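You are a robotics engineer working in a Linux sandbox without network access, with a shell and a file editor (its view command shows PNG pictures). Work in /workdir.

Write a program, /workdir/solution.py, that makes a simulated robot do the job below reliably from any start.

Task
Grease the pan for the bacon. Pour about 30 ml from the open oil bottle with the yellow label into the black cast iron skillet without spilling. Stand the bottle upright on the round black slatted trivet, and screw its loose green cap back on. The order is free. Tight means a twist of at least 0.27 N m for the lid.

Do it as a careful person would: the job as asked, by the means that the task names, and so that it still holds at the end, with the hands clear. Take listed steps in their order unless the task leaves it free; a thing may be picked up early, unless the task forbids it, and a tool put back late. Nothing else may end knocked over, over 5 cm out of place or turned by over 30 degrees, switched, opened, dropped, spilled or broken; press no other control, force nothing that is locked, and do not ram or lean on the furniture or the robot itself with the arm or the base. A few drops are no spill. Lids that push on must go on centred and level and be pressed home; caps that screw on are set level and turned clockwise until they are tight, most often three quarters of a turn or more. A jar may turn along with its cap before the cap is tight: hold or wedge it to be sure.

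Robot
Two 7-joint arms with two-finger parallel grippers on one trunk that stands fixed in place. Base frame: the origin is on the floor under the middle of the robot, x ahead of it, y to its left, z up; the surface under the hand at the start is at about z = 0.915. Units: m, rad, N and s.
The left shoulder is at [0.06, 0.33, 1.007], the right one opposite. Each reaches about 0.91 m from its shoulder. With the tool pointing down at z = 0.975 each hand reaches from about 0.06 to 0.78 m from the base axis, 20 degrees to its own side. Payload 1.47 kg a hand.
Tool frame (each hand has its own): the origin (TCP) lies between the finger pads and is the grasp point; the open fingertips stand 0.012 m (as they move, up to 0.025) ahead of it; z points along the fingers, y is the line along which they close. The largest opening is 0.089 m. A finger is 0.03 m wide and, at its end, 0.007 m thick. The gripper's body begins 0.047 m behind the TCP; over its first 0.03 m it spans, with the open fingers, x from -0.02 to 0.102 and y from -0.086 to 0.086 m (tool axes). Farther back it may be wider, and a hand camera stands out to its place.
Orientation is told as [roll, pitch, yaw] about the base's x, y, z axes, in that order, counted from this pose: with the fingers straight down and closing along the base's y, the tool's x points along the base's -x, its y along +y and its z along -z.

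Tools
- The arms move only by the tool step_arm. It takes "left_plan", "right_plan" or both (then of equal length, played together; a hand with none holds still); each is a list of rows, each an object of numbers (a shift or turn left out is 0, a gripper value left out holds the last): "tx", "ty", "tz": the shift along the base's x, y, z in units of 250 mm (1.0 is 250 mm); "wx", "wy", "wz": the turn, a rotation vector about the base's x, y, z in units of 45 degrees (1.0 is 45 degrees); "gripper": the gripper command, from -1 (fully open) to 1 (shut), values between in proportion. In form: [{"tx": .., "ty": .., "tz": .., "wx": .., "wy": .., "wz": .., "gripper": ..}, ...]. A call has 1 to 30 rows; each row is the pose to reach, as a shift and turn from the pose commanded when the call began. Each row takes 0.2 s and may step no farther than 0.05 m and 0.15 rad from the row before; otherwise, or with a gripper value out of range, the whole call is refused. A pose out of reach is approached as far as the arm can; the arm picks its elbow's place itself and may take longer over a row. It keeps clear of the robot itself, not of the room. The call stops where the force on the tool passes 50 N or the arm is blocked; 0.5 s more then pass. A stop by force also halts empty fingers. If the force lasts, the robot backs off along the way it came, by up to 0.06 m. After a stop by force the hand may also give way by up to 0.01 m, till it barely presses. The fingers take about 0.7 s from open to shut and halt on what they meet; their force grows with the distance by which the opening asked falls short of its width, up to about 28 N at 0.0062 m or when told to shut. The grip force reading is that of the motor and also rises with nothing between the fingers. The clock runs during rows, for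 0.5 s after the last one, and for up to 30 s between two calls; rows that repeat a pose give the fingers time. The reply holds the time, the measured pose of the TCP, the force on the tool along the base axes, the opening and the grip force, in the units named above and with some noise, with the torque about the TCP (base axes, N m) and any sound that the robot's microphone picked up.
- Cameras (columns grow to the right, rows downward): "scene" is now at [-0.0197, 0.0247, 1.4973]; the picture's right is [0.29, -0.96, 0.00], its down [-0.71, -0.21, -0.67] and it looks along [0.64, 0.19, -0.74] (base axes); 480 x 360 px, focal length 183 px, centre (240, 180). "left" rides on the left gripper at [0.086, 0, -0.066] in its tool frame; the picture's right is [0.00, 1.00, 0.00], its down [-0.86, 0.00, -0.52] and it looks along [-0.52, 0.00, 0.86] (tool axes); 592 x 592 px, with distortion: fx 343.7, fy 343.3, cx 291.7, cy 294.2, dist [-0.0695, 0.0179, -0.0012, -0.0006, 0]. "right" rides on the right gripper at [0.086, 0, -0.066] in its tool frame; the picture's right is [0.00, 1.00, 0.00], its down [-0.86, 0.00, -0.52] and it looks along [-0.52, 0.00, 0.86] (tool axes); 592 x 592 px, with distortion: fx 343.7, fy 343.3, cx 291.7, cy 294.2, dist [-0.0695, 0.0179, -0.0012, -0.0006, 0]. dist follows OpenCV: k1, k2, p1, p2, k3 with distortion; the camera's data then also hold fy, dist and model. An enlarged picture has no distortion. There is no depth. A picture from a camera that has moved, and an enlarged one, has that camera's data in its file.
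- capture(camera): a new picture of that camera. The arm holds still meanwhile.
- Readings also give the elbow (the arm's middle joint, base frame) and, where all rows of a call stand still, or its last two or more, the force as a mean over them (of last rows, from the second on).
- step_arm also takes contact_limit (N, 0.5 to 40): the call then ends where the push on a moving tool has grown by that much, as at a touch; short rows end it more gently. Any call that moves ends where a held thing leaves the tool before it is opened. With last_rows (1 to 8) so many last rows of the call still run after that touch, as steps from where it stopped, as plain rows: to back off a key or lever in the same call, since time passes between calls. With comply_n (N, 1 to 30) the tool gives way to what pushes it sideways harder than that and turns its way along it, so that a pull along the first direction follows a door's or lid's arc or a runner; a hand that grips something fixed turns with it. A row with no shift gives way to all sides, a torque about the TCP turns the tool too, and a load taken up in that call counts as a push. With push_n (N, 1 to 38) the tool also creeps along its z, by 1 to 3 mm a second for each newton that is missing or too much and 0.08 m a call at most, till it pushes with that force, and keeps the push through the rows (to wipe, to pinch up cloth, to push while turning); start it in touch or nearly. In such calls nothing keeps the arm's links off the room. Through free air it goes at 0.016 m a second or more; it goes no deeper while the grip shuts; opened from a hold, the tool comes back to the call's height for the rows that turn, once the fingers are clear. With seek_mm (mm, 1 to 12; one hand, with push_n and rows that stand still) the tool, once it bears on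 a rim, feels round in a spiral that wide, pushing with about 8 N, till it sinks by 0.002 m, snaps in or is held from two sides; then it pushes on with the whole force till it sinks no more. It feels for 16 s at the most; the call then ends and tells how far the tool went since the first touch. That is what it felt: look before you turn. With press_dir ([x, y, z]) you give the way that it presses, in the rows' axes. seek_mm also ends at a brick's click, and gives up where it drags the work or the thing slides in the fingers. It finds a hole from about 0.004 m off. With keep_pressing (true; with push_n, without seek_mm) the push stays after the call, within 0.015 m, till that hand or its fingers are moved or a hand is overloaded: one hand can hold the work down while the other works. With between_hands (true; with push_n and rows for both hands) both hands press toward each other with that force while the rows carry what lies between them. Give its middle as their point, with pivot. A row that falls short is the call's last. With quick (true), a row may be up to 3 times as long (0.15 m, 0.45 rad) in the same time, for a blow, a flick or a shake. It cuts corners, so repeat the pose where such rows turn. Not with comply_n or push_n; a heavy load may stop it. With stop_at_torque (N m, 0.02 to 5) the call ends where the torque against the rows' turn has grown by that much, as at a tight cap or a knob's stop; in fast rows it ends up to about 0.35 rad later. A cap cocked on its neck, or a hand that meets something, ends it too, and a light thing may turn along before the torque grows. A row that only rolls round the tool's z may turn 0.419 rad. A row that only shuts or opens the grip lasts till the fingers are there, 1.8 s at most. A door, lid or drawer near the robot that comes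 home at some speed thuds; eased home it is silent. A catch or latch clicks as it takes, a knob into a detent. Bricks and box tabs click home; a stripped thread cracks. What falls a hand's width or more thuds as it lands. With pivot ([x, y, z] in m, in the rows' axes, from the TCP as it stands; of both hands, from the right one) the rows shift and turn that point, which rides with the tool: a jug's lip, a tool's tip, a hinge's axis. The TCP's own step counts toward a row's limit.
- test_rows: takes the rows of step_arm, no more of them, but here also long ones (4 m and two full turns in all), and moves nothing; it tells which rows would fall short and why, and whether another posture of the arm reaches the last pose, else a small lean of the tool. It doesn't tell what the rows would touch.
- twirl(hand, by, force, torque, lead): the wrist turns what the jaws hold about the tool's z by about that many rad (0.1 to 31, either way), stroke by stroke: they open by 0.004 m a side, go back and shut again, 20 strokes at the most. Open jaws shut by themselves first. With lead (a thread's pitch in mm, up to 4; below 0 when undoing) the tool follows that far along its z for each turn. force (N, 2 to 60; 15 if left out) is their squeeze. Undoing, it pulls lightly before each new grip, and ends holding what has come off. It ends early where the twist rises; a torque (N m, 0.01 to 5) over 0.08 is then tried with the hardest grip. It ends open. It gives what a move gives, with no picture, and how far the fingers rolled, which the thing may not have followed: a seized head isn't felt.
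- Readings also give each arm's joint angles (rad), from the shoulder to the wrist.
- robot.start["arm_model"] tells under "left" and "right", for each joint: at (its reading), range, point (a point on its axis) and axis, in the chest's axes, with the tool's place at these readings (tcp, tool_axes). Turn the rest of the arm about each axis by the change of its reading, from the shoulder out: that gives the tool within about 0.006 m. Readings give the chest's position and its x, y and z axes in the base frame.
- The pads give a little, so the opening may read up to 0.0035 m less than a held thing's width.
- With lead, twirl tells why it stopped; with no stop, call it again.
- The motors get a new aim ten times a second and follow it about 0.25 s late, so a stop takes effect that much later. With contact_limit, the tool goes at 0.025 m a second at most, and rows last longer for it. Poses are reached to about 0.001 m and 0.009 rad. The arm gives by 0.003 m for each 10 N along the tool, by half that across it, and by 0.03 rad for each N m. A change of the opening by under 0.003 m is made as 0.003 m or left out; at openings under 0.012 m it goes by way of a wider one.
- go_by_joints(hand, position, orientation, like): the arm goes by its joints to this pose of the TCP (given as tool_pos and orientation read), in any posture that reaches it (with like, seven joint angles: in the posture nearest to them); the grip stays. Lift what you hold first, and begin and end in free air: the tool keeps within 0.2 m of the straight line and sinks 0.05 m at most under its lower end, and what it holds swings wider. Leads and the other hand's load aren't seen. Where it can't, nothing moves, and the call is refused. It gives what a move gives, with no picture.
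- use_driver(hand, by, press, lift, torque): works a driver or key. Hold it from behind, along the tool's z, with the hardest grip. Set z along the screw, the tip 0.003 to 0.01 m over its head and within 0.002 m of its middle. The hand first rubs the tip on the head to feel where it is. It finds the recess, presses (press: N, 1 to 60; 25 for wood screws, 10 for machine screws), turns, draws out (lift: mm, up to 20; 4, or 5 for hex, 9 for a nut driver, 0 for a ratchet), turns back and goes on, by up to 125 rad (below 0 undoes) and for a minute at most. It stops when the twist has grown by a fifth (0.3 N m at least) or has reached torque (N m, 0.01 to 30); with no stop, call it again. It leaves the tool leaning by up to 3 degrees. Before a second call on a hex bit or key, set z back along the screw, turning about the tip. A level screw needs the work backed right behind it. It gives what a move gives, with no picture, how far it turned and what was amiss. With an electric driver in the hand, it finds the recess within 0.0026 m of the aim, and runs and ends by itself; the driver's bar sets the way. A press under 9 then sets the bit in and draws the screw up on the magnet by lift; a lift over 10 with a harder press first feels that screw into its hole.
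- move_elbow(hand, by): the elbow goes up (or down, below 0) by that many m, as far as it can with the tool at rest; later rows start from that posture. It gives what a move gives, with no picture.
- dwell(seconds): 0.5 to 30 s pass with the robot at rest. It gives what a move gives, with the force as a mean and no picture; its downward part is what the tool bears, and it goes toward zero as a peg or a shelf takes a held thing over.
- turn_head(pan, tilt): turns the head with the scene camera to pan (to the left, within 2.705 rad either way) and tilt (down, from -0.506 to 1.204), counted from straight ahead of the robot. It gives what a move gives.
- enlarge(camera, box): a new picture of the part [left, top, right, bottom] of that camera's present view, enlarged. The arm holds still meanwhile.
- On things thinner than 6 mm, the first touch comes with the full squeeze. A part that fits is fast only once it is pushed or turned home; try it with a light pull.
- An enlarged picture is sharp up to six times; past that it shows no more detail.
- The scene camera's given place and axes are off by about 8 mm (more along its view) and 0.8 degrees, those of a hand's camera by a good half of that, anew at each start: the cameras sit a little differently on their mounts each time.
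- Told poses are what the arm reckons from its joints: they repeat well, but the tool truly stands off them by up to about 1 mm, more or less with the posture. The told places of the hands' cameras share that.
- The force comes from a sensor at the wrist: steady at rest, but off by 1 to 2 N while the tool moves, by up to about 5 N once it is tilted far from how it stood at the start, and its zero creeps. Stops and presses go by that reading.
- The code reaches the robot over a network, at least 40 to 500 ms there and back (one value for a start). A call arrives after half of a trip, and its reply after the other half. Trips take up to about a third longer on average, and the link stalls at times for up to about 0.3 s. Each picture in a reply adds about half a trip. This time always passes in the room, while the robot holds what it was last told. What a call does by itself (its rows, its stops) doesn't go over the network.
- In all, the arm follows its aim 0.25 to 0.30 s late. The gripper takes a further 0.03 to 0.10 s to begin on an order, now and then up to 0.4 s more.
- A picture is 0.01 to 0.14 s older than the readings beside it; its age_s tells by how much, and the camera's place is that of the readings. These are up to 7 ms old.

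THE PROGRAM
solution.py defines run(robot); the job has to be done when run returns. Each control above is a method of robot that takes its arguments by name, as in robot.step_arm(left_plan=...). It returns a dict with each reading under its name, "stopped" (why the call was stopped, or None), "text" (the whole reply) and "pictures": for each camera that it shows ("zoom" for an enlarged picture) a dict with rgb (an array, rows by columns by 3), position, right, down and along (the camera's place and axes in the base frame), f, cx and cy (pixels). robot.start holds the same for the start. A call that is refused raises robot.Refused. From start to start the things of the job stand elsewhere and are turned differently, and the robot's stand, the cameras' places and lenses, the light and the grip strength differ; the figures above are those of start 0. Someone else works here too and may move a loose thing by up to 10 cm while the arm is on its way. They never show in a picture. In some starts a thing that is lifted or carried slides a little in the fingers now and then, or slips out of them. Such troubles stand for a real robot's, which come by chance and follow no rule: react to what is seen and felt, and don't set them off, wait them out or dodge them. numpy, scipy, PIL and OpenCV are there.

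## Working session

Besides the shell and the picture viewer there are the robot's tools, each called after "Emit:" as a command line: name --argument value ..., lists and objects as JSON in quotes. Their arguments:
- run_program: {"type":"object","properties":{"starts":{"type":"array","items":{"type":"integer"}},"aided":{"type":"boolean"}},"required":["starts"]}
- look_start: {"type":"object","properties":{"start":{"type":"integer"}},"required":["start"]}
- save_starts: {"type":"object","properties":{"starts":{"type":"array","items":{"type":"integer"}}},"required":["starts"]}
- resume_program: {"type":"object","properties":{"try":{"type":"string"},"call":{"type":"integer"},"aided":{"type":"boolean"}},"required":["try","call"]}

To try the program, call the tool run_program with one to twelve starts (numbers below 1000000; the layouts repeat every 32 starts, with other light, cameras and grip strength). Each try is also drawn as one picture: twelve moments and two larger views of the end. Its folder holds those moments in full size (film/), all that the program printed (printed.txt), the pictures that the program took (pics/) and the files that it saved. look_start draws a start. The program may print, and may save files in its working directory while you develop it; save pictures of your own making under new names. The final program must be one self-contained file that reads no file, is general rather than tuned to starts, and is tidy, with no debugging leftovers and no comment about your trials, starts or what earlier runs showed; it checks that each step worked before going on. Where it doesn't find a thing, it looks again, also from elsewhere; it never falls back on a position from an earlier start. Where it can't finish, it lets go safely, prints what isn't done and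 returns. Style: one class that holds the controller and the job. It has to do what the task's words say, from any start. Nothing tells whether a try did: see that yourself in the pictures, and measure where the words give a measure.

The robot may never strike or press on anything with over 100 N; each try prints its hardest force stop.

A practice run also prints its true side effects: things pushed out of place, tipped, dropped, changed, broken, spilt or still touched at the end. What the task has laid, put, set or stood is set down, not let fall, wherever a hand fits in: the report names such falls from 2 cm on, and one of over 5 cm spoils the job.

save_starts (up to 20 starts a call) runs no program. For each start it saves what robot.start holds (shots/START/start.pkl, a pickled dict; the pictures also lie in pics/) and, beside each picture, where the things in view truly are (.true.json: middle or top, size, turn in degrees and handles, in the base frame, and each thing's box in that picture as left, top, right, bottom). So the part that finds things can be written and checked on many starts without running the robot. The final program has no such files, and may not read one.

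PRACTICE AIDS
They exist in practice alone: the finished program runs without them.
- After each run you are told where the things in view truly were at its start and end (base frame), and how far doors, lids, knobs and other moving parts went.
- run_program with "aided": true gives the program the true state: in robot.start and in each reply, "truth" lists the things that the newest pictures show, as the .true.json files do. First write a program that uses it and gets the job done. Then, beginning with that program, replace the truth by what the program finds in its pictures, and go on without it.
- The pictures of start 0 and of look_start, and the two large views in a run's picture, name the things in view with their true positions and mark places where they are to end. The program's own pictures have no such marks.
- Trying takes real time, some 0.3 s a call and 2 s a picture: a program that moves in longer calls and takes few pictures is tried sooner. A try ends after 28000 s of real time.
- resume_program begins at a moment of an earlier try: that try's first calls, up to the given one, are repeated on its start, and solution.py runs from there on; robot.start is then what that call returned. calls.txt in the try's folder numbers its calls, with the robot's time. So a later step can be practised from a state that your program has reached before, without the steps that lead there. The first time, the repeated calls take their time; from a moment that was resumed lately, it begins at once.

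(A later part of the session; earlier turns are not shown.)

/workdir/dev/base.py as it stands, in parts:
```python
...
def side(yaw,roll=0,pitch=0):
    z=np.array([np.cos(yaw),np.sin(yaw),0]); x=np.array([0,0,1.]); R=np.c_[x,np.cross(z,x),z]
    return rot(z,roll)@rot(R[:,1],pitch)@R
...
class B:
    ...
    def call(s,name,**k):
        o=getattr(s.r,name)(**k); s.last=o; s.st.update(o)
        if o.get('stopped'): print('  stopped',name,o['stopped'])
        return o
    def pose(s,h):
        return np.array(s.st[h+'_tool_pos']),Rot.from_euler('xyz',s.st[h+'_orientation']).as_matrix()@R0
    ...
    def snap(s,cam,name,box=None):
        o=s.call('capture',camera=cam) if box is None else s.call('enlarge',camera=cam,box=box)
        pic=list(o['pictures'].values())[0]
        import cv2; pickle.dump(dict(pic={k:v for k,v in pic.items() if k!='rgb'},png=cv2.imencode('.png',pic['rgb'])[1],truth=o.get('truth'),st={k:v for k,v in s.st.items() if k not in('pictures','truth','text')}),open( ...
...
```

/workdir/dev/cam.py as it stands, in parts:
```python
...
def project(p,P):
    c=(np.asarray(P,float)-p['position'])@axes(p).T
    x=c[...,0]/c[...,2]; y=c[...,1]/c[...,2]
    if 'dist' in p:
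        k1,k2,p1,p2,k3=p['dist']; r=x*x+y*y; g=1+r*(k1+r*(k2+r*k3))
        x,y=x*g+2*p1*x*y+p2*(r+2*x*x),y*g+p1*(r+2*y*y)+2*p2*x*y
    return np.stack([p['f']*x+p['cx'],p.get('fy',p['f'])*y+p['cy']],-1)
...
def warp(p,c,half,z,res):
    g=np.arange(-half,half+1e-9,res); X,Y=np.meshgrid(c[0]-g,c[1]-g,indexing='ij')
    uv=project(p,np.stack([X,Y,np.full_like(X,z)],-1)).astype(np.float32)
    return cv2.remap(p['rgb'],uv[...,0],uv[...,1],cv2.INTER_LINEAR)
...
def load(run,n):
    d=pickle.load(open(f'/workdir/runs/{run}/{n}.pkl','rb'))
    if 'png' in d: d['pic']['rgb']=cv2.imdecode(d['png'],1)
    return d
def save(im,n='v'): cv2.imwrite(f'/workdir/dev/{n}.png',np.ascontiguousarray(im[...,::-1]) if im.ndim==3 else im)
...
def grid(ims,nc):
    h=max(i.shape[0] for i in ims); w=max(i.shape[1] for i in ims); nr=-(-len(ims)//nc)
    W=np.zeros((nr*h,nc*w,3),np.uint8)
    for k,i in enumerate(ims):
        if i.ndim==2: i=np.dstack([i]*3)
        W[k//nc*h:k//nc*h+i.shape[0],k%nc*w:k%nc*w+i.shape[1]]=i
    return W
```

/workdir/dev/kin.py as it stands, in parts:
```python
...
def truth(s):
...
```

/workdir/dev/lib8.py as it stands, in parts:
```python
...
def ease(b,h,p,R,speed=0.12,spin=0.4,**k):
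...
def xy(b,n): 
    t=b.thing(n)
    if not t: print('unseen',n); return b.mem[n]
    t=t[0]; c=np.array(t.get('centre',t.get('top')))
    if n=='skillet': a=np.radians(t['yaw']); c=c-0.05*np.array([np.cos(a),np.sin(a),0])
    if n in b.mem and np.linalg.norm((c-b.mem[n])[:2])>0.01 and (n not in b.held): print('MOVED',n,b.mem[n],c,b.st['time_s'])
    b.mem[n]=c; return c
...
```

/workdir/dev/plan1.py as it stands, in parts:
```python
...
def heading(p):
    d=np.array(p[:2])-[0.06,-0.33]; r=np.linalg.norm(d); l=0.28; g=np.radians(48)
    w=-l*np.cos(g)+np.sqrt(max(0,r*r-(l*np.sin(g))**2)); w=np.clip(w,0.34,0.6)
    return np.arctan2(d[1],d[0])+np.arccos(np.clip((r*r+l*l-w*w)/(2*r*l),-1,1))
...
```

```bash
cd /workdir; ls runs/012_start1 | tr '\n' ' '; cat runs/012_start1/printed.txt | cut -c1-260 | head -120; cd dev; python3 -c "
from cam import *
ims=[load('012_start1',n)['pic']['rgb'] for n in ['head','z_pan','z_ring','tileL']]
save(grid([cv2.resize(i,None,fx=1.6,fy=1.6) for i in ims],2))
"
```

```text
c1_0.pkl c2_0.pkl c_held.pkl c_lift.pkl calls.txt film film.png head.pkl head2.pkl head3.pkl head4.pkl head5.pkl head6.pkl held.pkl l_pan.pkl l_pan_full.pkl l_ready.pkl l_tilt.pkl lifted.pkl n1.pkl n2.pkl n3.pkl n4.pkl n5.pkl p00.pkl p01.pkl p02.pkl p03.pkl p04.pkl p05.pkl p06.pkl p07.pkl p08.pkl p09.pkl p10.pkl p11.pkl p12.pkl p13.pkl p14.pkl p15.pkl p16.pkl p17.pkl p18.pkl p19.pkl p20.pkl p_after0.pkl p_after1.pkl p_after2.pkl p_end.pkl p_ref.pkl pics printed.txt r_end.pkl r_ready.pkl s1_0.pkl s2_0.pkl s3.pkl solution.py tileL.pkl tileR.pkl up1.pkl z_capped.pkl z_capped_full.pkl z_high.pkl z_high_full.pkl z_lift.pkl z_lift_full.pkl z_over.pkl z_over_full.pkl z_pan.pkl z_pan_full.pkl z_ring.pkl z_ring_full.pkl z_spot.pkl z_spot_full.pkl z_triv.pkl z_triv_full.pkl  7.1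 p [0.4205, -0.2802, 1.3198] q [-0.405, -0.428, -0.175, 2.117, 1.463, 1.854, -1.7] el [-0.0121, -0.3091, 1.2951] F [0.4, -0.4, -0.8] T [0.13, -0.03, 0.08] w 0.0888 0.1
off flats -37.796011131524864
empty 0.5 26.4 [0.33, -0.75, -0.56] [0.11, -0.01, 0.06]
   inhand shut [0.03 0.   0.  ] 31.0 0 0.0777 23.4
lifted 0.5 32.1 [0.41, -0.7, -7.0] [0.06, 0.0, 0.09]
weight 6.4399999999999995
   inhand lifted [0.03 0.   0.  ] 32.0 1 0.0771 23.6
   inhand high [0.03 0.   0.  ] 31.0 1 0.0771 23.6
   inhand over [ 0.03 -0.    0.  ] 17.0 1 0.0771 23.4
 44.8 p [0.7531, 0.1998, 1.2021] q [-0.038, 0.386, -0.049, 1.381, 1.415, 1.105, -1.674] el [0.2179, 0.3389, 1.259] F [0.2, 0.4, 0.0] T [-0.01, 0.03, -0.06] w 0.0888 0.1
 51.9 p [0.6912, -0.014, 1.1104] q [-0.248, 0.447, 0.592, 1.7, 1.761, 0.876, -0.873] el [0.2279, -0.3419, 1.2531] F [0.6, -1.0, -6.8] T [0.03, -0.1, 0.14] w 0.0777 24.7
   inhand tilt [ 0.03 -0.    0.  ] 54.0 78 0.0777 24.7
pour 12 89.7 84.48 84.61 -6.91 6.71
pour 13 92.6 84.78 84.61 -6.88 19.74
pour 14 95.4 85.08 85.07 -6.82 42.4
pour 15 97.2 85.08 85.07 -6.78 62.08
pour 16 99.1 85.08 85.07 -6.75 77.47
pour 17 100.9 85.08 85.07 -6.77 91.22
pour 18 102.7 85.08 85.07 -6.77 101.29
pour 19 105.6 85.38 85.07 -6.73 115.44
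pour 20 108.4 85.68 85.7 -6.62 136.33
after 170.74
after 170.51
after 170.57
   inhand poured [0.03 0.   0.  ] 49.0 74 0.0777 24.2
   inhand upright [0.03 0.   0.  ] 17.0 0 0.0771 23.5
 134.2 p [0.3992, -0.3807, 1.1509] q [-0.801, -0.408, -0.145, 2.503, 1.333, 1.85, -2.124] el [0.007, -0.2858, 1.2969] F [0.9, -1.3, -6.4] T [0.05, -0.03, 0.22] w 0.0771 23.7
   inhand park [0.03 0.   0.  ] 6.0 1 0.0771 23.7
unseen lid
 145.9 p [0.4095, 0.0199, 0.942] q [0.567, 0.017, 0.162, 2.094, -0.007, 1.028, -2.213] el [0.1039, 0.292, 1.2991] F [0.5, 0.3, 0.4] T [-0.05, 0.06, 0.01] w 0.0621 0.0
 148.2 p [0.4097, 0.0197, 0.9425] q [0.567, 0.017, 0.162, 2.094, -0.007, 1.028, -2.213] el [0.1039, 0.292, 1.2991] F [0.5, 0.3, 0.5] T [-0.04, 0.06, 0.0] w 0.036 26.1
 156.9 p [0.4098, 0.0202, 0.9419] q [0.564, 0.017, 0.164, 2.094, -0.005, 1.028, -0.641] el [0.1039, 0.292, 1.2991] F [0.1, 0.0, 0.3] T [-0.02, -0.01, 0.0] w 0.0363 25.4
[{'name': 'lid', 'centre': [0.41, 0.019, 0.984], 'size': [0.037, 0.037, 0.018], 'yaw': -90.0, 'tilt': 0, 'foot_top_z': [0.975, 0.993]}] [0.41 0.02 1.  ]
   inhand spot [ 0.03 -0.    0.  ] 34.0 1 0.0771 23.2
  stopped step_arm stopped in row 5 (right hand): the force on the tool changed by as much as was asked; the commanded pose now lies on the row's line, as far along as the tool got
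 177.0 p [0.4002, 0.0798, 1.0208] q [-0.456, -0.045, 0.998, 2.485, 2.114, 1.21, -2.55] el [0.0931, -0.2969, 1.3012] F [0.4, -0.4, -5.5] T [0.12, -0.03, 0.07] w 0.0771 23.2
stood 0.5 178.3 [0.42, -0.56, -5.84] [0.08, -0.01, 0.07]
[{'name': 'sunflower oil bottle', 'centre': [0.4, 0.082, 1.052], 'size': [0.08, 0.08, 0.273], 'yaw': 33.0, 'tilt': 0, 'foot_top_z': [0.915, 1.189]}]
[{'name': 'lid', 'centre': [0.401, 0.081, 1.207], 'size': [0.037, 0.037, 0.018], 'yaw': -100.0, 'tilt': 0, 'foot_top_z': [1.198, 1.216]}] [0.4  0.08 1.22]
 183.8 p [0.4009, 0.0816, 1.2247] q [0.443, -0.049, 0.176, 1.337, 0.009, 1.854, -0.918] el [0.0901, 0.306, 1.3022] F [0.4, 0.4, -0.1] T [-0.07, 0.04, 0.01] w 0.0363 26.3
  stopped step_arm stopped in row 5 (left hand): the force on the tool changed by as much as was asked; the commanded pose now lies on the row's line, as far along as the tool got
 186.2 p [0.4003, 0.0818, 1.215] q [0.442, -0.075, 0.176, 1.398, 0.009, 1.812, -0.929] el [0.0829, 0.309, 1.3031] F [0.4, 0.0, 0.1] T [-0.01, 0.04, 0.01] w 0.0363 26.1
[{'name': 'lid', 'centre': [0.4, 0.081, 1.197], 'size': [0.037, 0.037, 0.018], 'yaw': -100.0, 'tilt': 0, 'foot_top_z': [1.188, 1.206]}]
  stopped twirl the twist at the wrist rose to the torque asked for
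['time_s: 235.8', 'left_tool_pos: [0.4005, 0.0814, 1.2124]', 'left_orientation: [0.0, 0.004, 2.442]', 'left_wrist_force: [0.3, 0.1, 0.0]', 'left_mean force: [0.16, 0.07, 0.07]', 'left_ft_torque: [-0.01, 0.03, 0.0]', 'left_width: 0.0552', 'left_gripper_force: 0
[{'name': 'lid', 'centre': [0.4, 0.079, 1.183], 'size': [0.037, 0.037, 0.018], 'yaw': 86.0, 'tilt': 1, 'foot_top_z': [1.174, 1.192]}] [{'name': 'sunflower oil bottle', 'centre': [0.4, 0.081, 1.052], 'size': [0.08, 0.08, 0.273], 'yaw': 36.0, 'tilt': 1, 'foot_to
   inhand lift2 [0.03 0.   0.  ] 36.0 1 0.0768 22.2
   inhand triv [ 0.03 -0.    0.  ] 29.0 1 0.0768 21.9
  stopped step_arm stopped in row 10 (right hand): the force on the tool changed by as much as was asked; the commanded pose now lies on the row's line, as far along as the tool got
 255.6 p [0.4388, -0.1773, 1.039] q [-0.719, -0.183, 0.431, 2.592, 1.562, 1.674, -2.428] el [0.069, -0.3089, 1.3039] F [0.5, -0.6, -5.8] T [0.09, -0.03, 0.09] w 0.0768 22.3
```

View /workdir/dev/v.png

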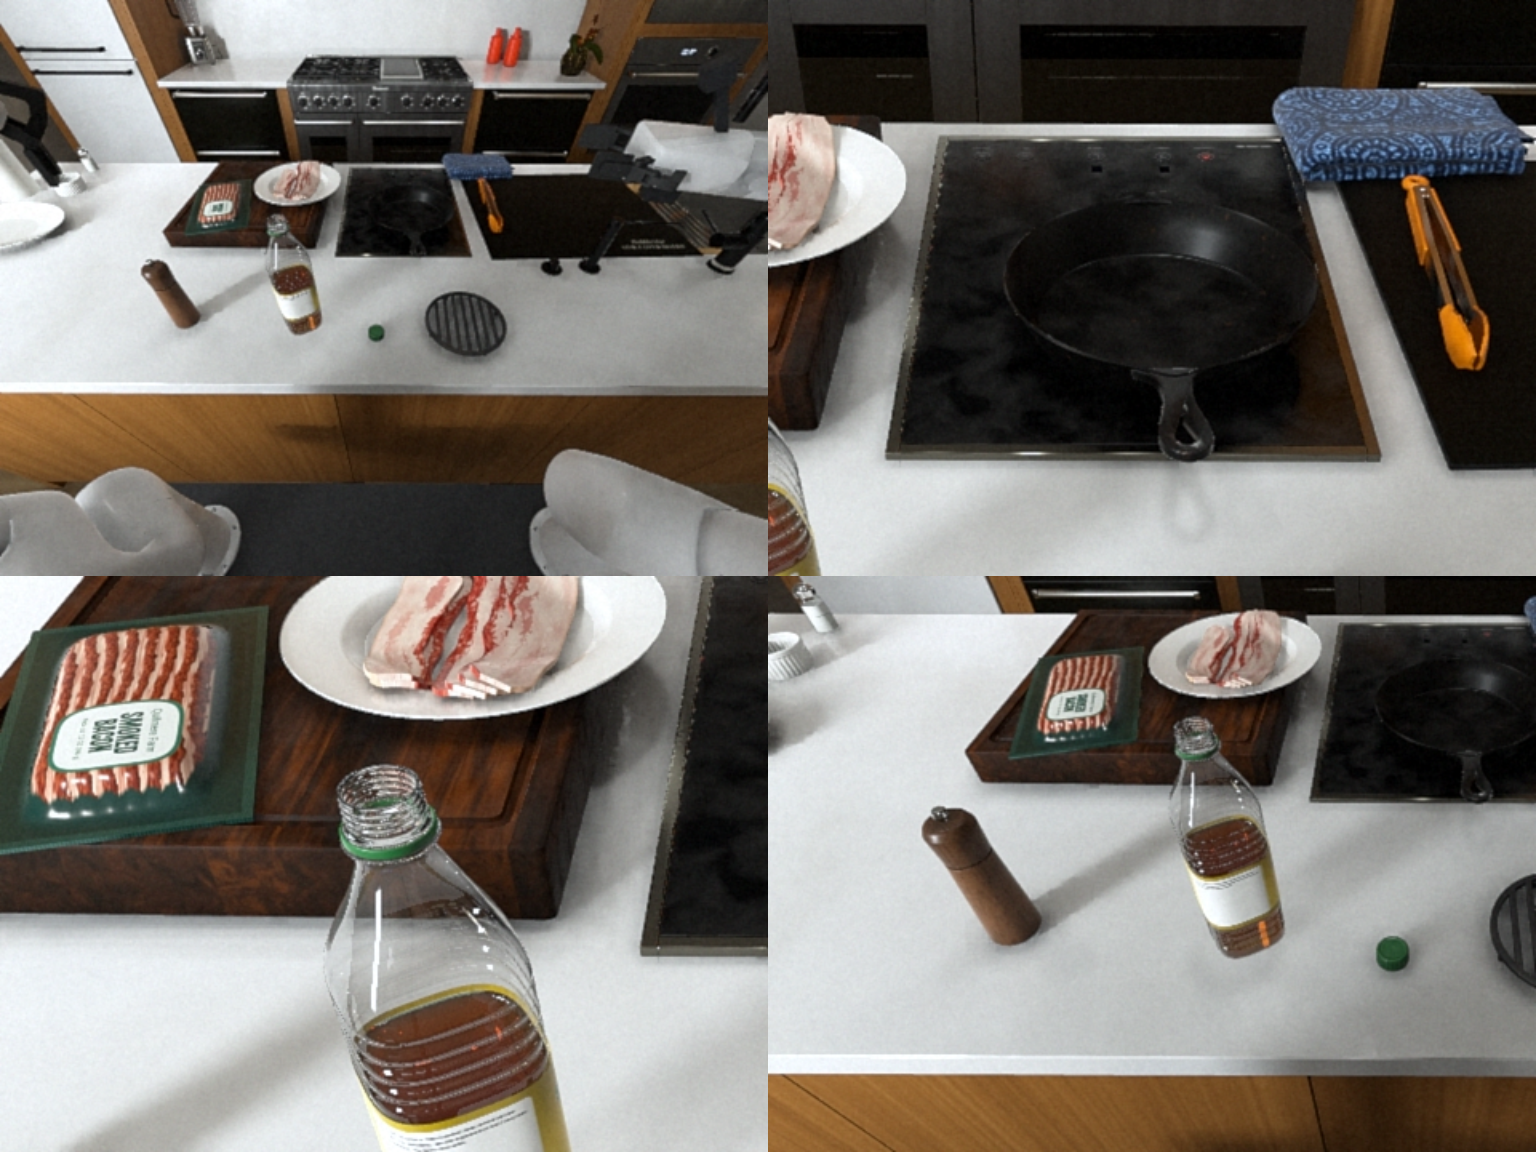

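```bash
cd /workdir/dev; python3 -c "
from cam import *
ims=[load('012_start1',n)['pic']['rgb'] for n in ['s1_0','s2_0','held','c1_0','c2_0','c_lift','n1','n2','n5']]
save(grid(ims,3))
"
```

```text
(no output)
```

View /workdir/dev/v.png

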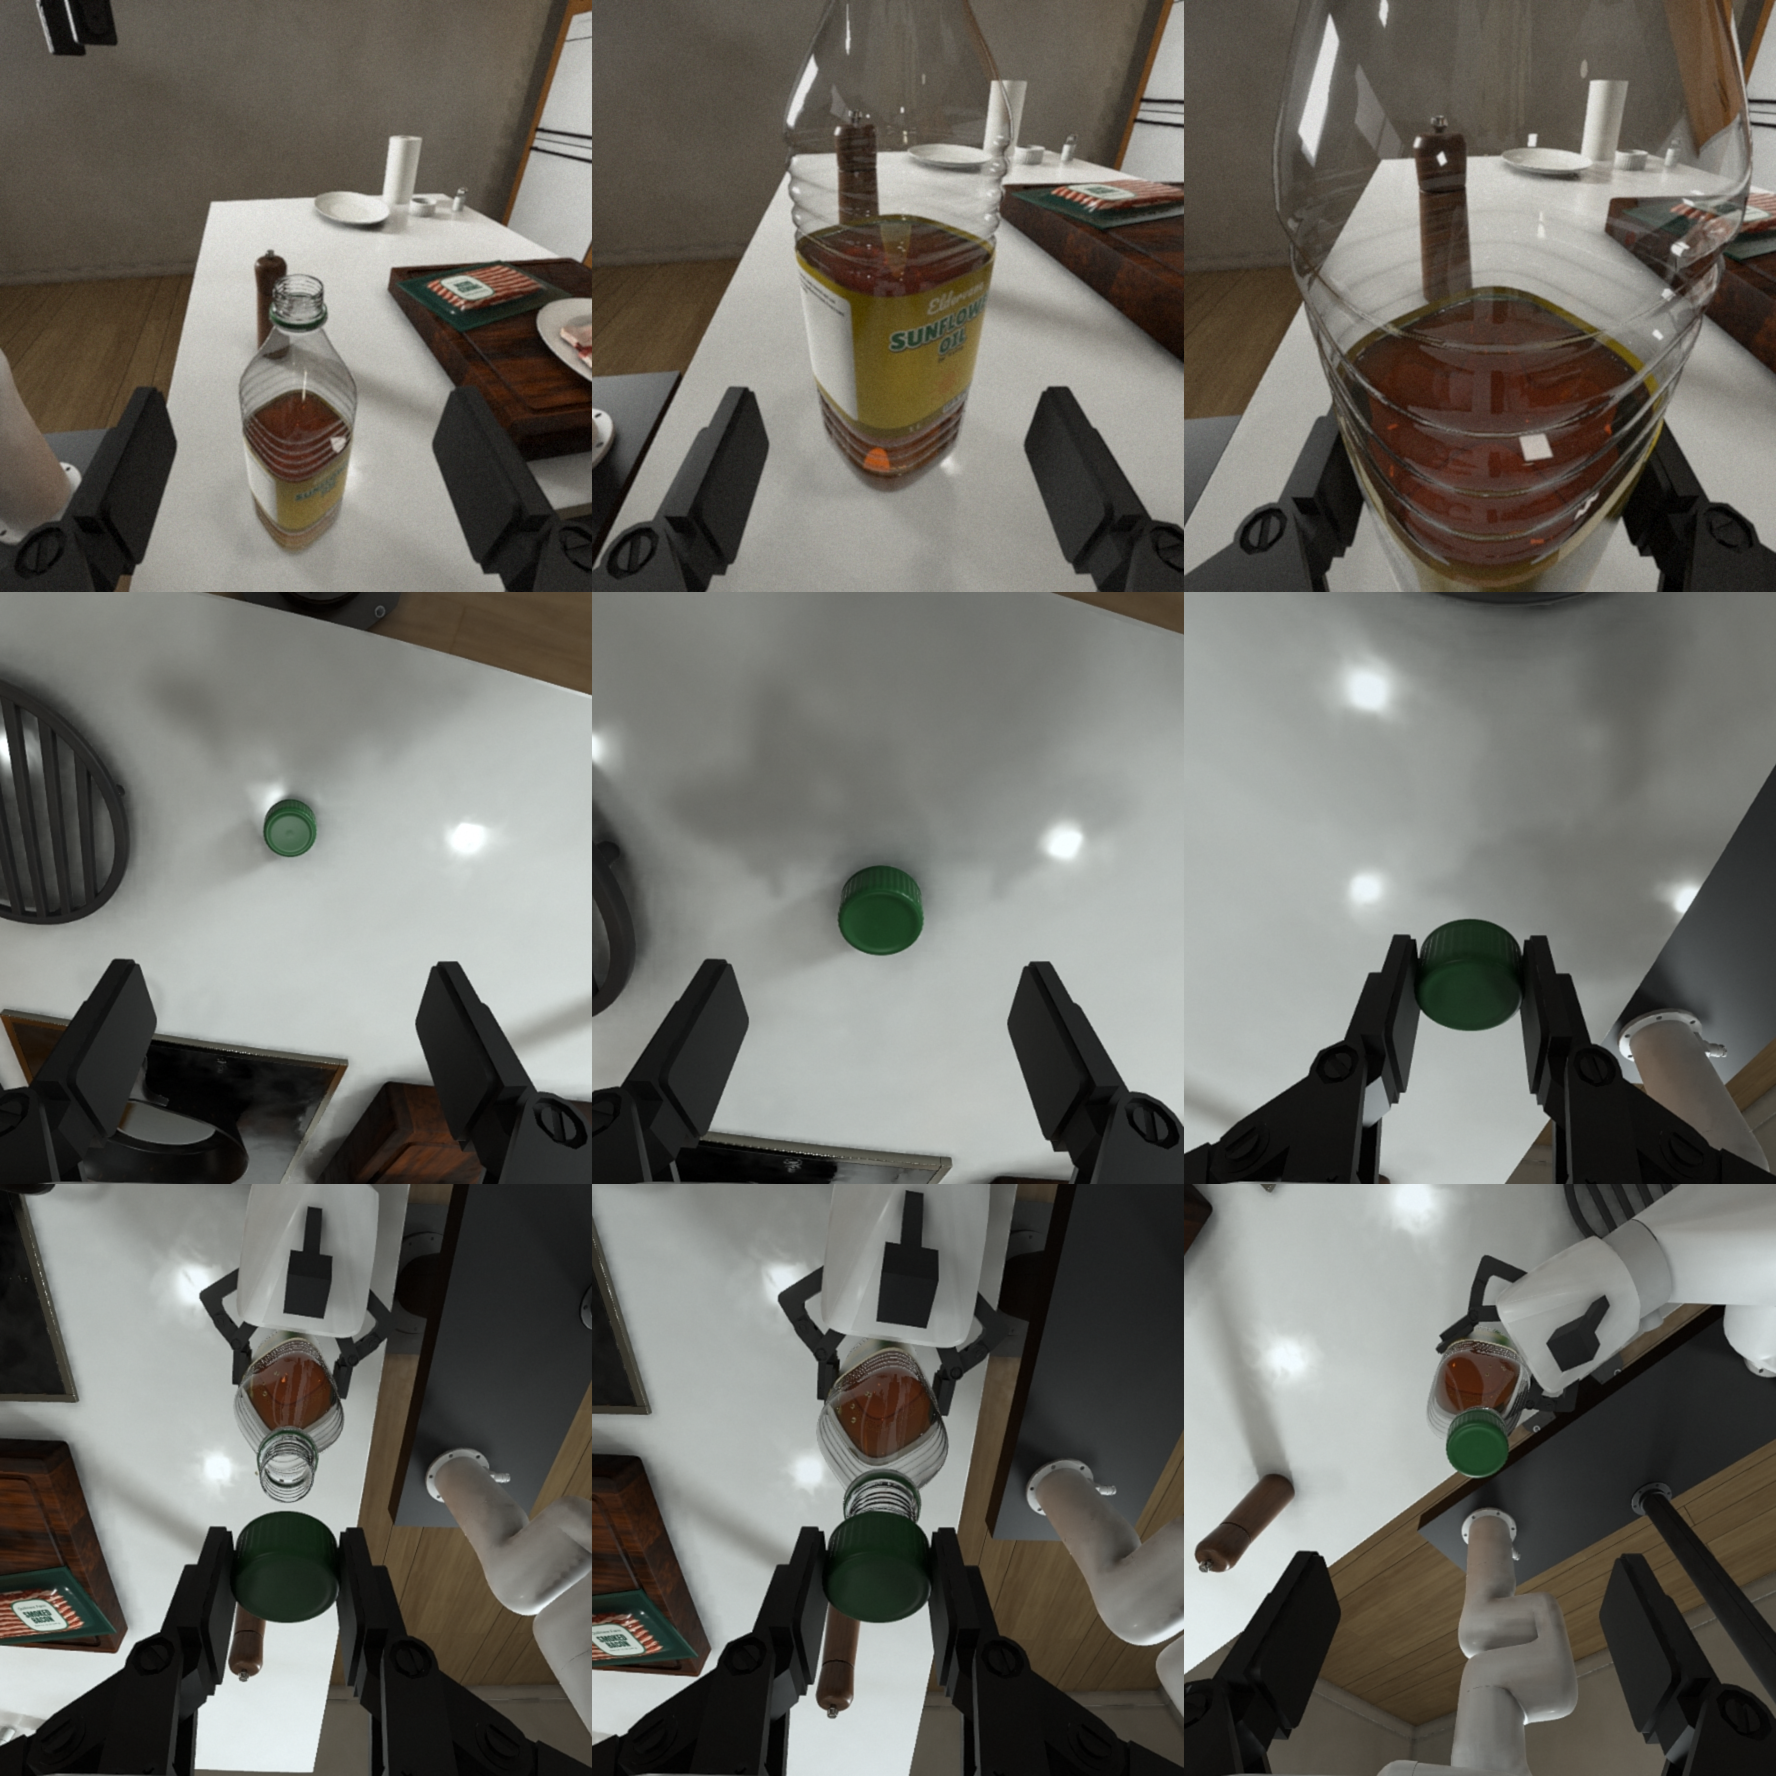

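```bash
cd /workdir; cut -c1-250 runs/013_start1/printed.txt | head -70; cut -c1-110 runs/012_start1/calls.txt | sed -n '36,56p;105,145p'
```

```text
off (-0.001, -0.001)
  stopped step_arm stopped in row 9 (left hand): the force on the tool changed by as much as was asked; the commanded pose now lies on the row's line, as far along as the tool got
     lid [0.4, 0.08, 1.197] [1.188, 1.206] -100.0 0 bottle [0.4, 0.082, 1.052] 33.0 0 tcp [0.3996 0.0805 1.215 ] [0.6, -0.1, 0.4] 0.0363 187.6
     None ["left joints allow a turn about the tool's z of: [2.094, -4.014]"]
     lid [0.399, 0.079, 1.197] [1.188, 1.206] -100.0 0 bottle [0.4, 0.082, 1.052] 33.0 0 tcp [0.3992 0.0803 1.2149] [0.8, -0.2, 5.5] 0.0363 189.4
  stopped step_arm stopped in row 3 (left hand): it sank and bears again, or is held from two sides; the commanded pose is now the measured one
     stopped in row 3 (left hand): it sank and bears again, or is held from two sides; the commanded pose is now the measured one ["left joints allow a turn about the tool's z of: [2.094, -4.014]", 'the left tool went since the first touch: [0.004, 0
     lid [0.403, 0.083, 1.186] [1.177, 1.195] -100.0 1 bottle [0.402, 0.082, 1.052] 34.0 1 tcp [0.4033 0.0843 1.2039] [-0.2, 0.3, 0.5] 0.0363 205.5
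  stopped step_arm stopped in row 4 (left hand): the force on the tool changed by as much as was asked; the commanded pose now lies on the row's line, as far along as the tool got
     lid [0.404, 0.084, 1.188] [1.179, 1.198] -100.0 1 bottle [0.402, 0.082, 1.054] 34.0 1 tcp [0.4039 0.0848 1.206 ] [0.2, 0.3, 0.0] 0.0363 207.1
off (0, 0)
  stopped step_arm stopped in row 7 (left hand): the force on the tool changed by as much as was asked; the commanded pose now lies on the row's line, as far along as the tool got
     lid [0.401, 0.081, 1.198] [1.189, 1.208] -99.0 1 bottle [0.402, 0.082, 1.053] 34.0 1 tcp [0.4009 0.0819 1.2163] [0.3, -0.1, 0.7] 0.0363 211.7
     None ["left joints allow a turn about the tool's z of: [2.094, -4.014]"]
     lid [0.401, 0.081, 1.197] [1.188, 1.207] -99.0 0 bottle [0.402, 0.081, 1.052] 34.0 1 tcp [0.401  0.082  1.2153] [0.0, 0.3, 6.2] 0.0363 213.6
  stopped step_arm stopped in row 3 (left hand): it sank and bears again, or is held from two sides; the commanded pose is now the measured one
     stopped in row 3 (left hand): it sank and bears again, or is held from two sides; the commanded pose is now the measured one ["left joints allow a turn about the tool's z of: [2.094, -4.014]", 'the left tool went since the first touch: [0.0049, 
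     lid [0.406, 0.083, 1.186] [1.176, 1.196] -100.0 1 bottle [0.403, 0.081, 1.052] 34.0 1 tcp [0.406  0.0842 1.2039] [-0.2, 0.4, 0.4] 0.0363 226.0
  stopped step_arm stopped in row 3 (left hand): the force on the tool changed by as much as was asked; the commanded pose now lies on the row's line, as far along as the tool got
     lid [0.406, 0.083, 1.188] [1.179, 1.198] -100.0 1 bottle [0.403, 0.081, 1.054] 34.0 1 tcp [0.4062 0.0843 1.206 ] [0.0, 0.2, -0.2] 0.0363 227.5
off (0.002, 0)
  stopped step_arm stopped in row 7 (left hand): the force on the tool changed by as much as was asked; the commanded pose now lies on the row's line, as far along as the tool got
     lid [0.403, 0.08, 1.198] [1.189, 1.207] -99.0 0 bottle [0.403, 0.081, 1.053] 34.0 1 tcp [0.4026 0.0811 1.2157] [0.2, 0.1, 1.0] 0.0363 231.4
     None ["left joints allow a turn about the tool's z of: [2.094, -4.014]"]
     lid [0.402, 0.081, 1.197] [1.188, 1.206] -99.0 0 bottle [0.403, 0.081, 1.052] 34.0 1 tcp [0.4025 0.0813 1.2153] [0.4, 0.0, 6.7] 0.0363 233.3
     None ["left joints allow a turn about the tool's z of: [2.094, -3.84]", 'the left tool went since the first touch: [0.0048, -0.0017, 0.0]']
     lid [0.407, 0.079, 1.197] [1.188, 1.207] -99.0 1 bottle [0.404, 0.08, 1.052] 35.0 1 tcp [0.4072 0.0797 1.215 ] [-1.4, 2.2, 6.8] 0.0363 250.3
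     lid [0.407, 0.078, 1.202] [1.193, 1.212] -100.0 0 bottle [0.403, 0.081, 1.052] 36.0 1 tcp [0.4076 0.0785 1.2201] [0.5, 0.2, 0.2] 0.0363 252.0
off (-0.003, -0.002)
  stopped step_arm stopped in row 8 (left hand): the force on the tool changed by as much as was asked; the commanded pose now lies on the row's line, as far along as the tool got
     lid [0.398, 0.079, 1.198] [1.188, 1.207] -100.0 0 bottle [0.403, 0.081, 1.052] 36.0 1 tcp [0.3986 0.0794 1.2153] [0.2, 0.0, 0.3] 0.0363 255.7
     None ["left joints allow a turn about the tool's z of: [2.094, -4.014]"]
     lid [0.398, 0.079, 1.197] [1.188, 1.207] -100.0 0 bottle [0.403, 0.081, 1.052] 36.0 1 tcp [0.3979 0.0799 1.2153] [0.1, 0.4, 6.8] 0.0363 257.5
     None ["left joints allow a turn about the tool's z of: [2.094, -3.84]", 'the left tool went since the first touch: [0.0014, -0.0045, 0.0]']
     lid [0.399, 0.075, 1.197] [1.188, 1.207] -99.0 1 bottle [0.402, 0.078, 1.052] 37.0 1 tcp [0.3993 0.0754 1.2151] [2.4, 4.7, 8.9] 0.0363 274.6
 276.2 p [0.3971, 0.0715, 1.2198] q [0.436, -0.037, 0.202, 1.339, 0.021, 1.85, -0.901] el [0.0919, 0.3031, 1.302] F [0.0, 0.1, 0.3] T [-0.02, -0.01, 0.01] w 0.0363 26.3
Traceback (most recent call last):
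  File "solution.py", line 123, in run
    pp=b.pose('left')[0]; pp[2]=p0[2]; b.move('left',pp,R,step=0.003,contact_limit=6); rel(b)
                                       ~~~~~~^^^^^^^^^^^^^^^^^^^^^^^^^^^^^^^^^^^^^^^^
  File "solution.py", line 41, in move
    if p is not None and not o.get('stopped') and np.linalg.norm(s.pose(h)[0]-p)>0.006: s.show(h); raise RuntimeError('short')
                                                                                                   ^^^^^^^^^^^^^^^^^^^^^^^^^^^
RuntimeError: short
36 45.1 s capture
37 45.6 s enlarge
38 48.0 s step_arm
39 51.9 s step_arm
40 52.2 s capture
41 52.7 s enlarge
42 53.9 s step_arm
43 55.3 s dwell
44 55.6 s enlarge
45 56.8 s step_arm
46 58.1 s dwell
47 58.4 s enlarge
48 59.7 s step_arm
49 61.0 s dwell
50 61.3 s enlarge
51 62.5 s step_arm
52 63.9 s dwell
53 64.2 s enlarge
54 65.4 s step_arm
55 66.7 s dwell
56 67.0 s enlarge
105 116.8 s enlarge
106 119.8 s dwell
107 120.1 s enlarge
108 125.6 s step_arm
109 125.9 s enlarge
110 126.4 s capture
111 129.4 s go_by_joints
112 134.2 s step_arm
113 134.5 s capture
114 139.1 s step_arm
115 139.4 s capture
116 141.5 s step_arm
117 141.8 s capture
118 144.1 s step_arm
119 145.9 s step_arm
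120 148.2 s step_arm
121 150.2 s step_arm
122 154.7 s step_arm
123 156.9 s step_arm
124 157.2 s capture
125 159.5 s step_arm
126 159.8 s capture
127 163.2 s step_arm
128 166.4 s step_arm
129 166.7 s capture
130 171.8 s step_arm
131 172.1 s capture
132 172.6 s enlarge
133 175.2 s step_arm
134 177.0 s step_arm
135 178.3 s dwell
136 178.7 s capture
137 181.3 s step_arm
138 181.6 s capture
139 183.8 s step_arm
140 184.1 s capture
141 186.2 s step_arm
142 186.6 s capture
143 235.8 s twirl
144 236.2 s capture
145 238.6 s step_arm
```

```bash
cd /workdir/dev; python3 -c "
from cam import *
ims=[load('012_start1',n)['pic']['rgb'] for n in ['l_pan_full','l_tilt','p_ref','p14','p20','p_after2']]
save(grid(ims,3))
d=load('012_start1','p14'); print(d['pic'].keys(), {k:v for k,v in d['pic'].items() if k!='rgb'})
"
python3 - <<'E'
import sys; sys.path.insert(0,'/workdir/dev')
from plan1 import *
for s in range(32):
    t=truth(s); b=np.array(t['bottle']['centre']); y=heading(b); R=side(y)
    m=(np.array(t['mill']['centre'])-b)@R if 'mill' in t else None
    print(s,b[:2],round(np.degrees(y)),'mill lat,ahead',None if m is None else m[1:], 'cap',np.array(t['lid']['centre'])[:2] if 'lid' in t else None,'triv',np.array(t['trivet']['centre'])[:2] if 'trivet' in t else None,'pan',t['bowl']['centre'][:2],t['skillet']['yaw'])
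E
```

```text
dict_keys(['position', 'right', 'down', 'along', 'f', 'cx', 'cy', 'age_s', 'rgb']) {'position': array([0.7308, 0.2371, 1.3026]), 'right': array([-0.8655, -0.5011, -0.0036]), 'down': array([-0.3521,  0.6131, -0.7072]), 'along': array([ 0.3565, -0.6108, -0.707 ]), 'f': 939.6, 'cx': 179.4, 'cy': 264.9, 'age_s': 0.131}
0 [0.44 0.14] 79 mill lat,ahead [-0.16  0.33] cap [0.31 0.07] triv [ 0.35 -0.09] pan [0.73 0.02] 39.0
1 [0.45 0.19] 82 mill lat,ahead None cap [0.41 0.02] triv [ 0.44 -0.18] pan [ 0.85 -0.08] -179.0
2 [0.45 0.2 ] 83 mill lat,ahead [0.03 0.11] cap [ 0.46 -0.13] triv [ 0.57 -0.33] pan [ 0.92 -0.21] -6.0
3 [ 0.5  -0.02] 68 mill lat,ahead None cap [0.36 0.07] triv [ 0.47 -0.26] pan [ 0.81 -0.02] -10.0
4 [0.39 0.04] 91 mill lat,ahead None cap [0.31 0.02] triv [ 0.41 -0.18] pan [ 0.85 -0.03] -176.0
5 [0.39 0.23] 89 mill lat,ahead [-0.04  0.27] cap [0.31 0.07] triv [ 0.41 -0.15] pan [ 0.81 -0.01] 171.0
6 [0.34 0.2 ] 89 mill lat,ahead None cap [0.36 0.02] triv [ 0.49 -0.06] pan [ 0.89 -0.05] -7.0
7 [0.47 0.15] 78 mill lat,ahead [-0.13  0.23] cap [ 0.36 -0.03] triv [ 0.4  -0.42] pan [ 0.81 -0.12] -1.0
8 [0.5  0.28] 86 mill lat,ahead [-0.11  0.22] cap [0.36 0.07] triv [ 0.43 -0.19] pan [ 0.75 -0.03] -7.0
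9 [0.44 0.03] 80 mill lat,ahead None cap [0.31 0.02] triv [ 0.33 -0.19] pan [ 0.71 -0.07] -14.0
10 [0.5  0.17] 79 mill lat,ahead None cap [0.46 0.07] triv [ 0.53 -0.34] pan [ 0.84 -0.03] 12.0
11 [0.44 0.17] 82 mill lat,ahead None cap [0.36 0.07] triv [ 0.34 -0.08] pan [0.78 0.02] 39.0
12 [0.44 0.15] 80 mill lat,ahead [-0.15  0.28] cap [0.31 0.02] triv [ 0.42 -0.18] pan [ 0.81 -0.06] 175.0
13 [0.45 0.12] 76 mill lat,ahead None cap [0.36 0.07] triv [ 0.37 -0.34] pan [ 0.88 -0.  ] 171.0
14 [0.49 0.3 ] 88 mill lat,ahead [-0.09  0.09] cap [ 0.36 -0.03] triv [ 0.38 -0.24] pan [ 0.71 -0.15] 9.0
15 [0.45 0.32] 91 mill lat,ahead [-0.1   0.19] cap [0.31 0.07] triv [ 0.36 -0.23] pan [0.8  0.03] 179.0
16 [0.42 0.2 ] 85 mill lat,ahead [-0.09  0.24] cap [0.31 0.02] triv [ 0.35 -0.18] pan [ 0.67 -0.02] -91.0
17 [0.45 0.11] 76 mill lat,ahead None cap [0.36 0.07] triv [ 0.43 -0.29] pan [0.78 0.02] 39.0
18 [0.47 0.06] 70 mill lat,ahead [-0.19  0.29] cap [ 0.36 -0.03] triv [ 0.37 -0.23] pan [ 0.78 -0.08] 39.0
19 [0.37 0.2 ] 88 mill lat,ahead [-0.02  0.25] cap [0.31 0.02] triv [ 0.36 -0.38] pan [ 0.73 -0.08] 9.0
20 [0.41 0.33] 94 mill lat,ahead None cap [0.36 0.02] triv [ 0.43 -0.27] pan [ 0.77 -0.1 ] 7.0
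21 [0.47 0.31] 90 mill lat,ahead None cap [0.36 0.02] triv [ 0.36 -0.22] pan [ 0.88 -0.04] -171.0
22 [0.47 0.29] 88 mill lat,ahead [-0.07  0.16] cap [0.36 0.02] triv [ 0.36 -0.33] pan [ 0.85 -0.05] -1.0
23 [0.54 0.04] 66 mill lat,ahead None cap [0.36 0.02] triv [ 0.45 -0.24] pan [ 0.89 -0.08] -171.0
24 [0.46 0.28] 88 mill lat,ahead [-0.06  0.12] cap [ 0.36 -0.03] triv [ 0.41 -0.38] pan [ 0.85 -0.11] -176.0
25 [0.49 0.23] 83 mill lat,ahead [-0.11  0.16] cap [ 0.36 -0.03] triv [ 0.36 -0.36] pan [ 0.71 -0.15] 10.0
26 [0.48 0.35] 91 mill lat,ahead [-0.13  0.1 ] cap [0.31 0.02] triv [ 0.32 -0.31] pan [ 0.73 -0.03] 39.0
27 [0.45 0.34] 92 mill lat,ahead [-0.04  0.16] cap [0.36 0.07] triv [ 0.33 -0.17] pan [ 0.81 -0.  ] -13.0
28 [0.25 0.13] 108 mill lat,ahead [0.19 0.28] cap [0.31 0.02] triv [ 0.41 -0.21] pan [ 0.83 -0.04] 175.0
29 [0.43 0.02] 83 mill lat,ahead [-0.13  0.37] cap [ 0.31 -0.03] triv [ 0.32 -0.29] pan [ 0.73 -0.08] 39.0
30 [0.43 0.16] 81 mill lat,ahead None cap [ 0.51 -0.08] triv [ 0.54 -0.24] pan [ 0.91 -0.21] -6.0
31 [0.4  0.19] 85 mill lat,ahead None cap [0.36 0.07] triv [ 0.42 -0.12] pan [ 0.8  -0.03] 4.0
```

View /workdir/dev/v.png

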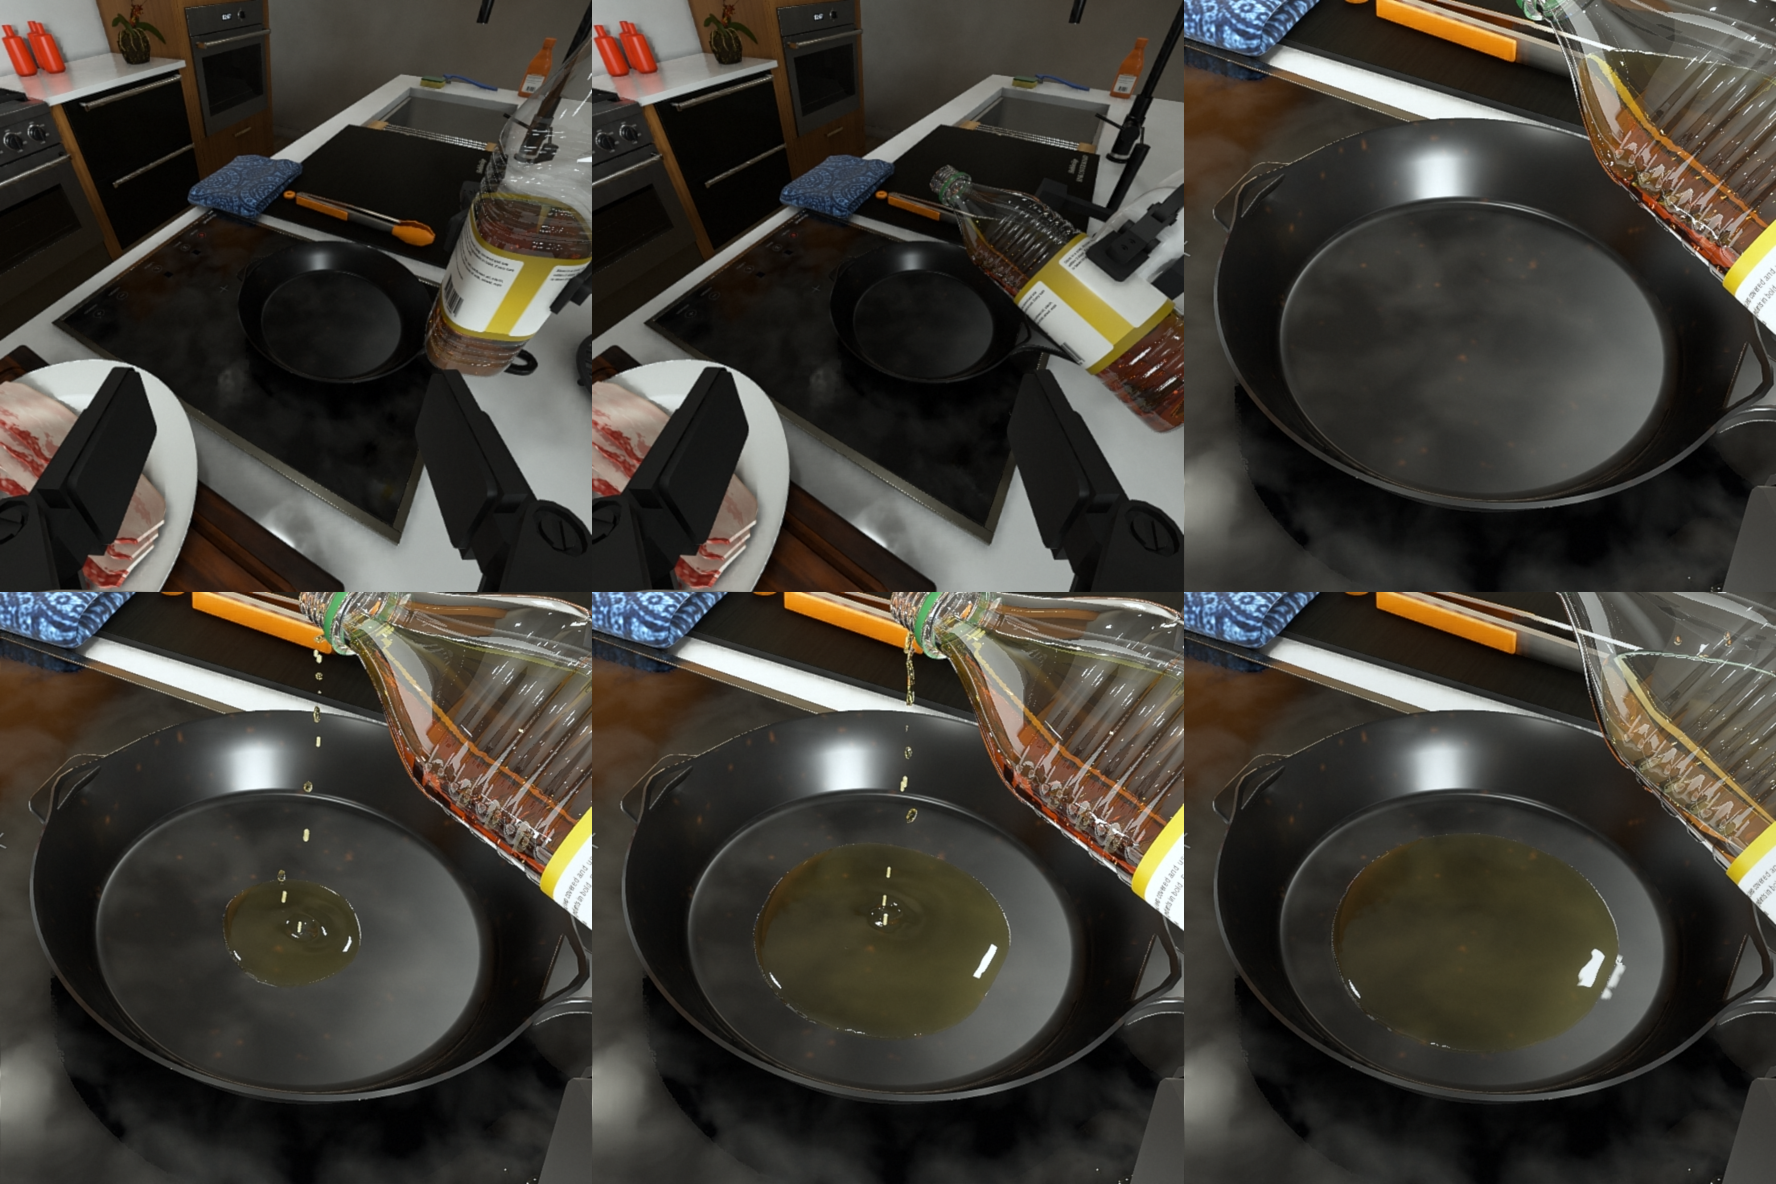

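```bash
cd /workdir; sed -n '41,42p' runs/012_start1/calls.txt; python3 - <<'E'
import sys; sys.path.insert(0,'/workdir/dev')
from cam import *
d=load('012_start1','l_pan_full'); pic=d['pic']; t=[t for t in d['truth'] if 'skillet' in t['name']][0] if not isinstance(d['truth'],dict) else [t for t in d['truth']['things'] if 'skillet' in t['name']][0]
a=np.radians(t['yaw']); pan=np.array(t['centre'])-0.05*np.array([np.cos(a),np.sin(a),0]); print(pan)
P=np.r_[pan[:2],0.95]; uv=project(pic,P); dd=np.linalg.norm(P-pic['position']); h=0.15*pic['f']/dd; print([int(uv[0]-h),int(uv[1]-h),int(uv[0]+h),int(uv[1]+h)])
E
cat > dev/e10.py <<'E'
def run(robot):
    b=B(robot); b.st.update(robot.dwell(seconds=0.5)); b.mem={}; b.held=[]
    pic=b.snap('left','full'); b.st['truth']=b.last['truth']; pan=xy(b,'skillet')
    P=np.r_[pan[:2],0.95]; uv=project(pic,P); h=0.15*pic['f']/np.linalg.norm(P-pic['position']); box=[int(uv[0]-h),int(uv[1]-h),int(uv[0]+h),int(uv[1]+h)]
    def yel(pic):
        f=cv2.GaussianBlur(warp(pic,pan,0.11,0.928,0.001).astype(np.float32),(0,0),2); return np.log(f[...,:2].mean(2)+3)-np.log(f[...,2]+3)
    p,R=b.pose('right'); y=np.radians(68)
    ease(b,'right',p,side(y,np.radians(82)),spin=0.1)
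    ref=yel(b.snap('left','p_ref',box)); gg=np.arange(-110,111); disc=np.hypot(*np.meshgrid(gg,gg))<100
    for k in range(6): o=b.call('dwell',seconds=2); print('dry',o['time_s'],o['right_mean force'][2])
    dth=np.radians(86.3)-np.arccos(b.pose('right')[1][2,0])
    o=b.call('step_arm',right_plan=[dict(wx=np.cos(y)*dth/(np.pi/4),wy=np.sin(y)*dth/(np.pi/4))]); print(o['time_s'],o['right_wrist_force'])
    for k in range(16):
        o=b.call('dwell',seconds=0.5 if k<10 else 3); A=(((yel(b.snap('left','p%02d'%k,box))-ref)>0.13)&disc).sum()/100
        print('wet',o['time_s'],o['right_mean force'][2],A,np.degrees(np.arccos(b.pose('right')[1][2,0])))
E
cat dev/base.py dev/lib8.py dev/e10.py > solution.py
```

```text
41 52.7 s enlarge
42 53.9 s step_arm
[ 0.846  -0.0771  0.954 ]
[227, 199, 439, 411]
```

Emit:
resume_program --try "012_start1" --call 39 --aided true

```text
start 1: the program ran to its end; ended at 118 s after 43 calls; force stops 0; side effects: oil tipped; oil is still touched; picture: runs/014_start1/film.png
truly, at the start (base frame, m): sunflower oil bottle middle [0.449, 0.186, 1.051], turned 30.0 degrees; cast iron skillet middle [0.796, -0.078, 0.954], turned -179.0 degrees; trivet top [0.439, -0.178, 0.933], turned 178.0 degrees; trivet middle [0.439, -0.178, 0.924], turned 178.0 degrees; lid middle [0.41, 0.02, 0.924], turned -90.0 degrees
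truly, at the end (base frame, m): sunflower oil bottle middle [0.72, -0.024, 1.113], turned 63.0 degrees; cast iron skillet middle [0.796, -0.078, 0.954], turned -179.0 degrees; trivet top [0.439, -0.178, 0.933], turned 178.0 degrees; bacon rasher middle [0.958, 0.239, 0.991]; bacon rasher middle [0.958, 0.25, 0.99]; bacon rasher middle [0.96, 0.263, 0.988]; white bacon plate middle [0.953, 0.279, 0.984], turned -90.0 degrees; bacon rasher middle [0.961, 0.273, 0.983]; bacon rasher middle [0.946, 0.327, 0.986]; bacon rasher middle [0.95, 0.32, 0.982]; lid middle [0.41, 0.02, 0.924], turned -90.0 degrees; trivet middle [0.439, -0.178, 0.924], turned 178.0 degrees; walnut chopping board middle [0.928, 0.401, 0.943], turned -91.0 degrees; sealed bacon pack middle [0.847, 0.492, 0.981]; pepper mill middle [0.45, 0.45, 1.005], turned -90.0 degrees; orange tongs middle [0.913, -0.345, 0.937], turned 177.0 degrees
truly, parts that move: soap pump slides from 0 (shut) to 14 (open) mm: -0 at the start, -0 to -0 on the way, -0 at the end; soap spout collar turns from 0 (shut) to 60 (open) degrees: 0 at the start, 0 to 0 on the way, 0 at the end
dry 58.7 -6.86
dry 61.5 -6.89
dry 64.3 -6.9
dry 67.1 -6.85
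dry 69.9 -6.84
dry 72.7 -6.87
73.8 [1.1, -1.1, -6.8]
wet 75.1 -6.63 71.19 85.98929543408423
wet 76.9 -6.47 115.15 86.10388699311041
wet 78.7 -6.37 153.16 86.10388699311041
wet 80.5 -6.32 183.64 86.10388699311041
wet 82.3 -6.26 216.1 86.10388699311041
wet 84.2 -6.18 233.83 86.10388699311041
wet 86.0 -6.16 249.98 86.10388699311041
wet 87.8 -6.14 266.15 86.10388699311041
wet 89.6 -6.13 277.85 86.10388699311041
wet 91.4 -6.14 284.42 85.98929543408424
wet 95.7 -6.07 296.72 85.98929543408424
wet 100.0 -6.06 299.25 85.98929543408424
wet 104.4 -6.09 300.2 85.98929543408424
wet 108.7 -6.05 300.12 85.98929543408424
wet 113.0 -6.02 300.65 85.98929543408424
wet 117.3 -6.02 301.01 85.98929543408424
```

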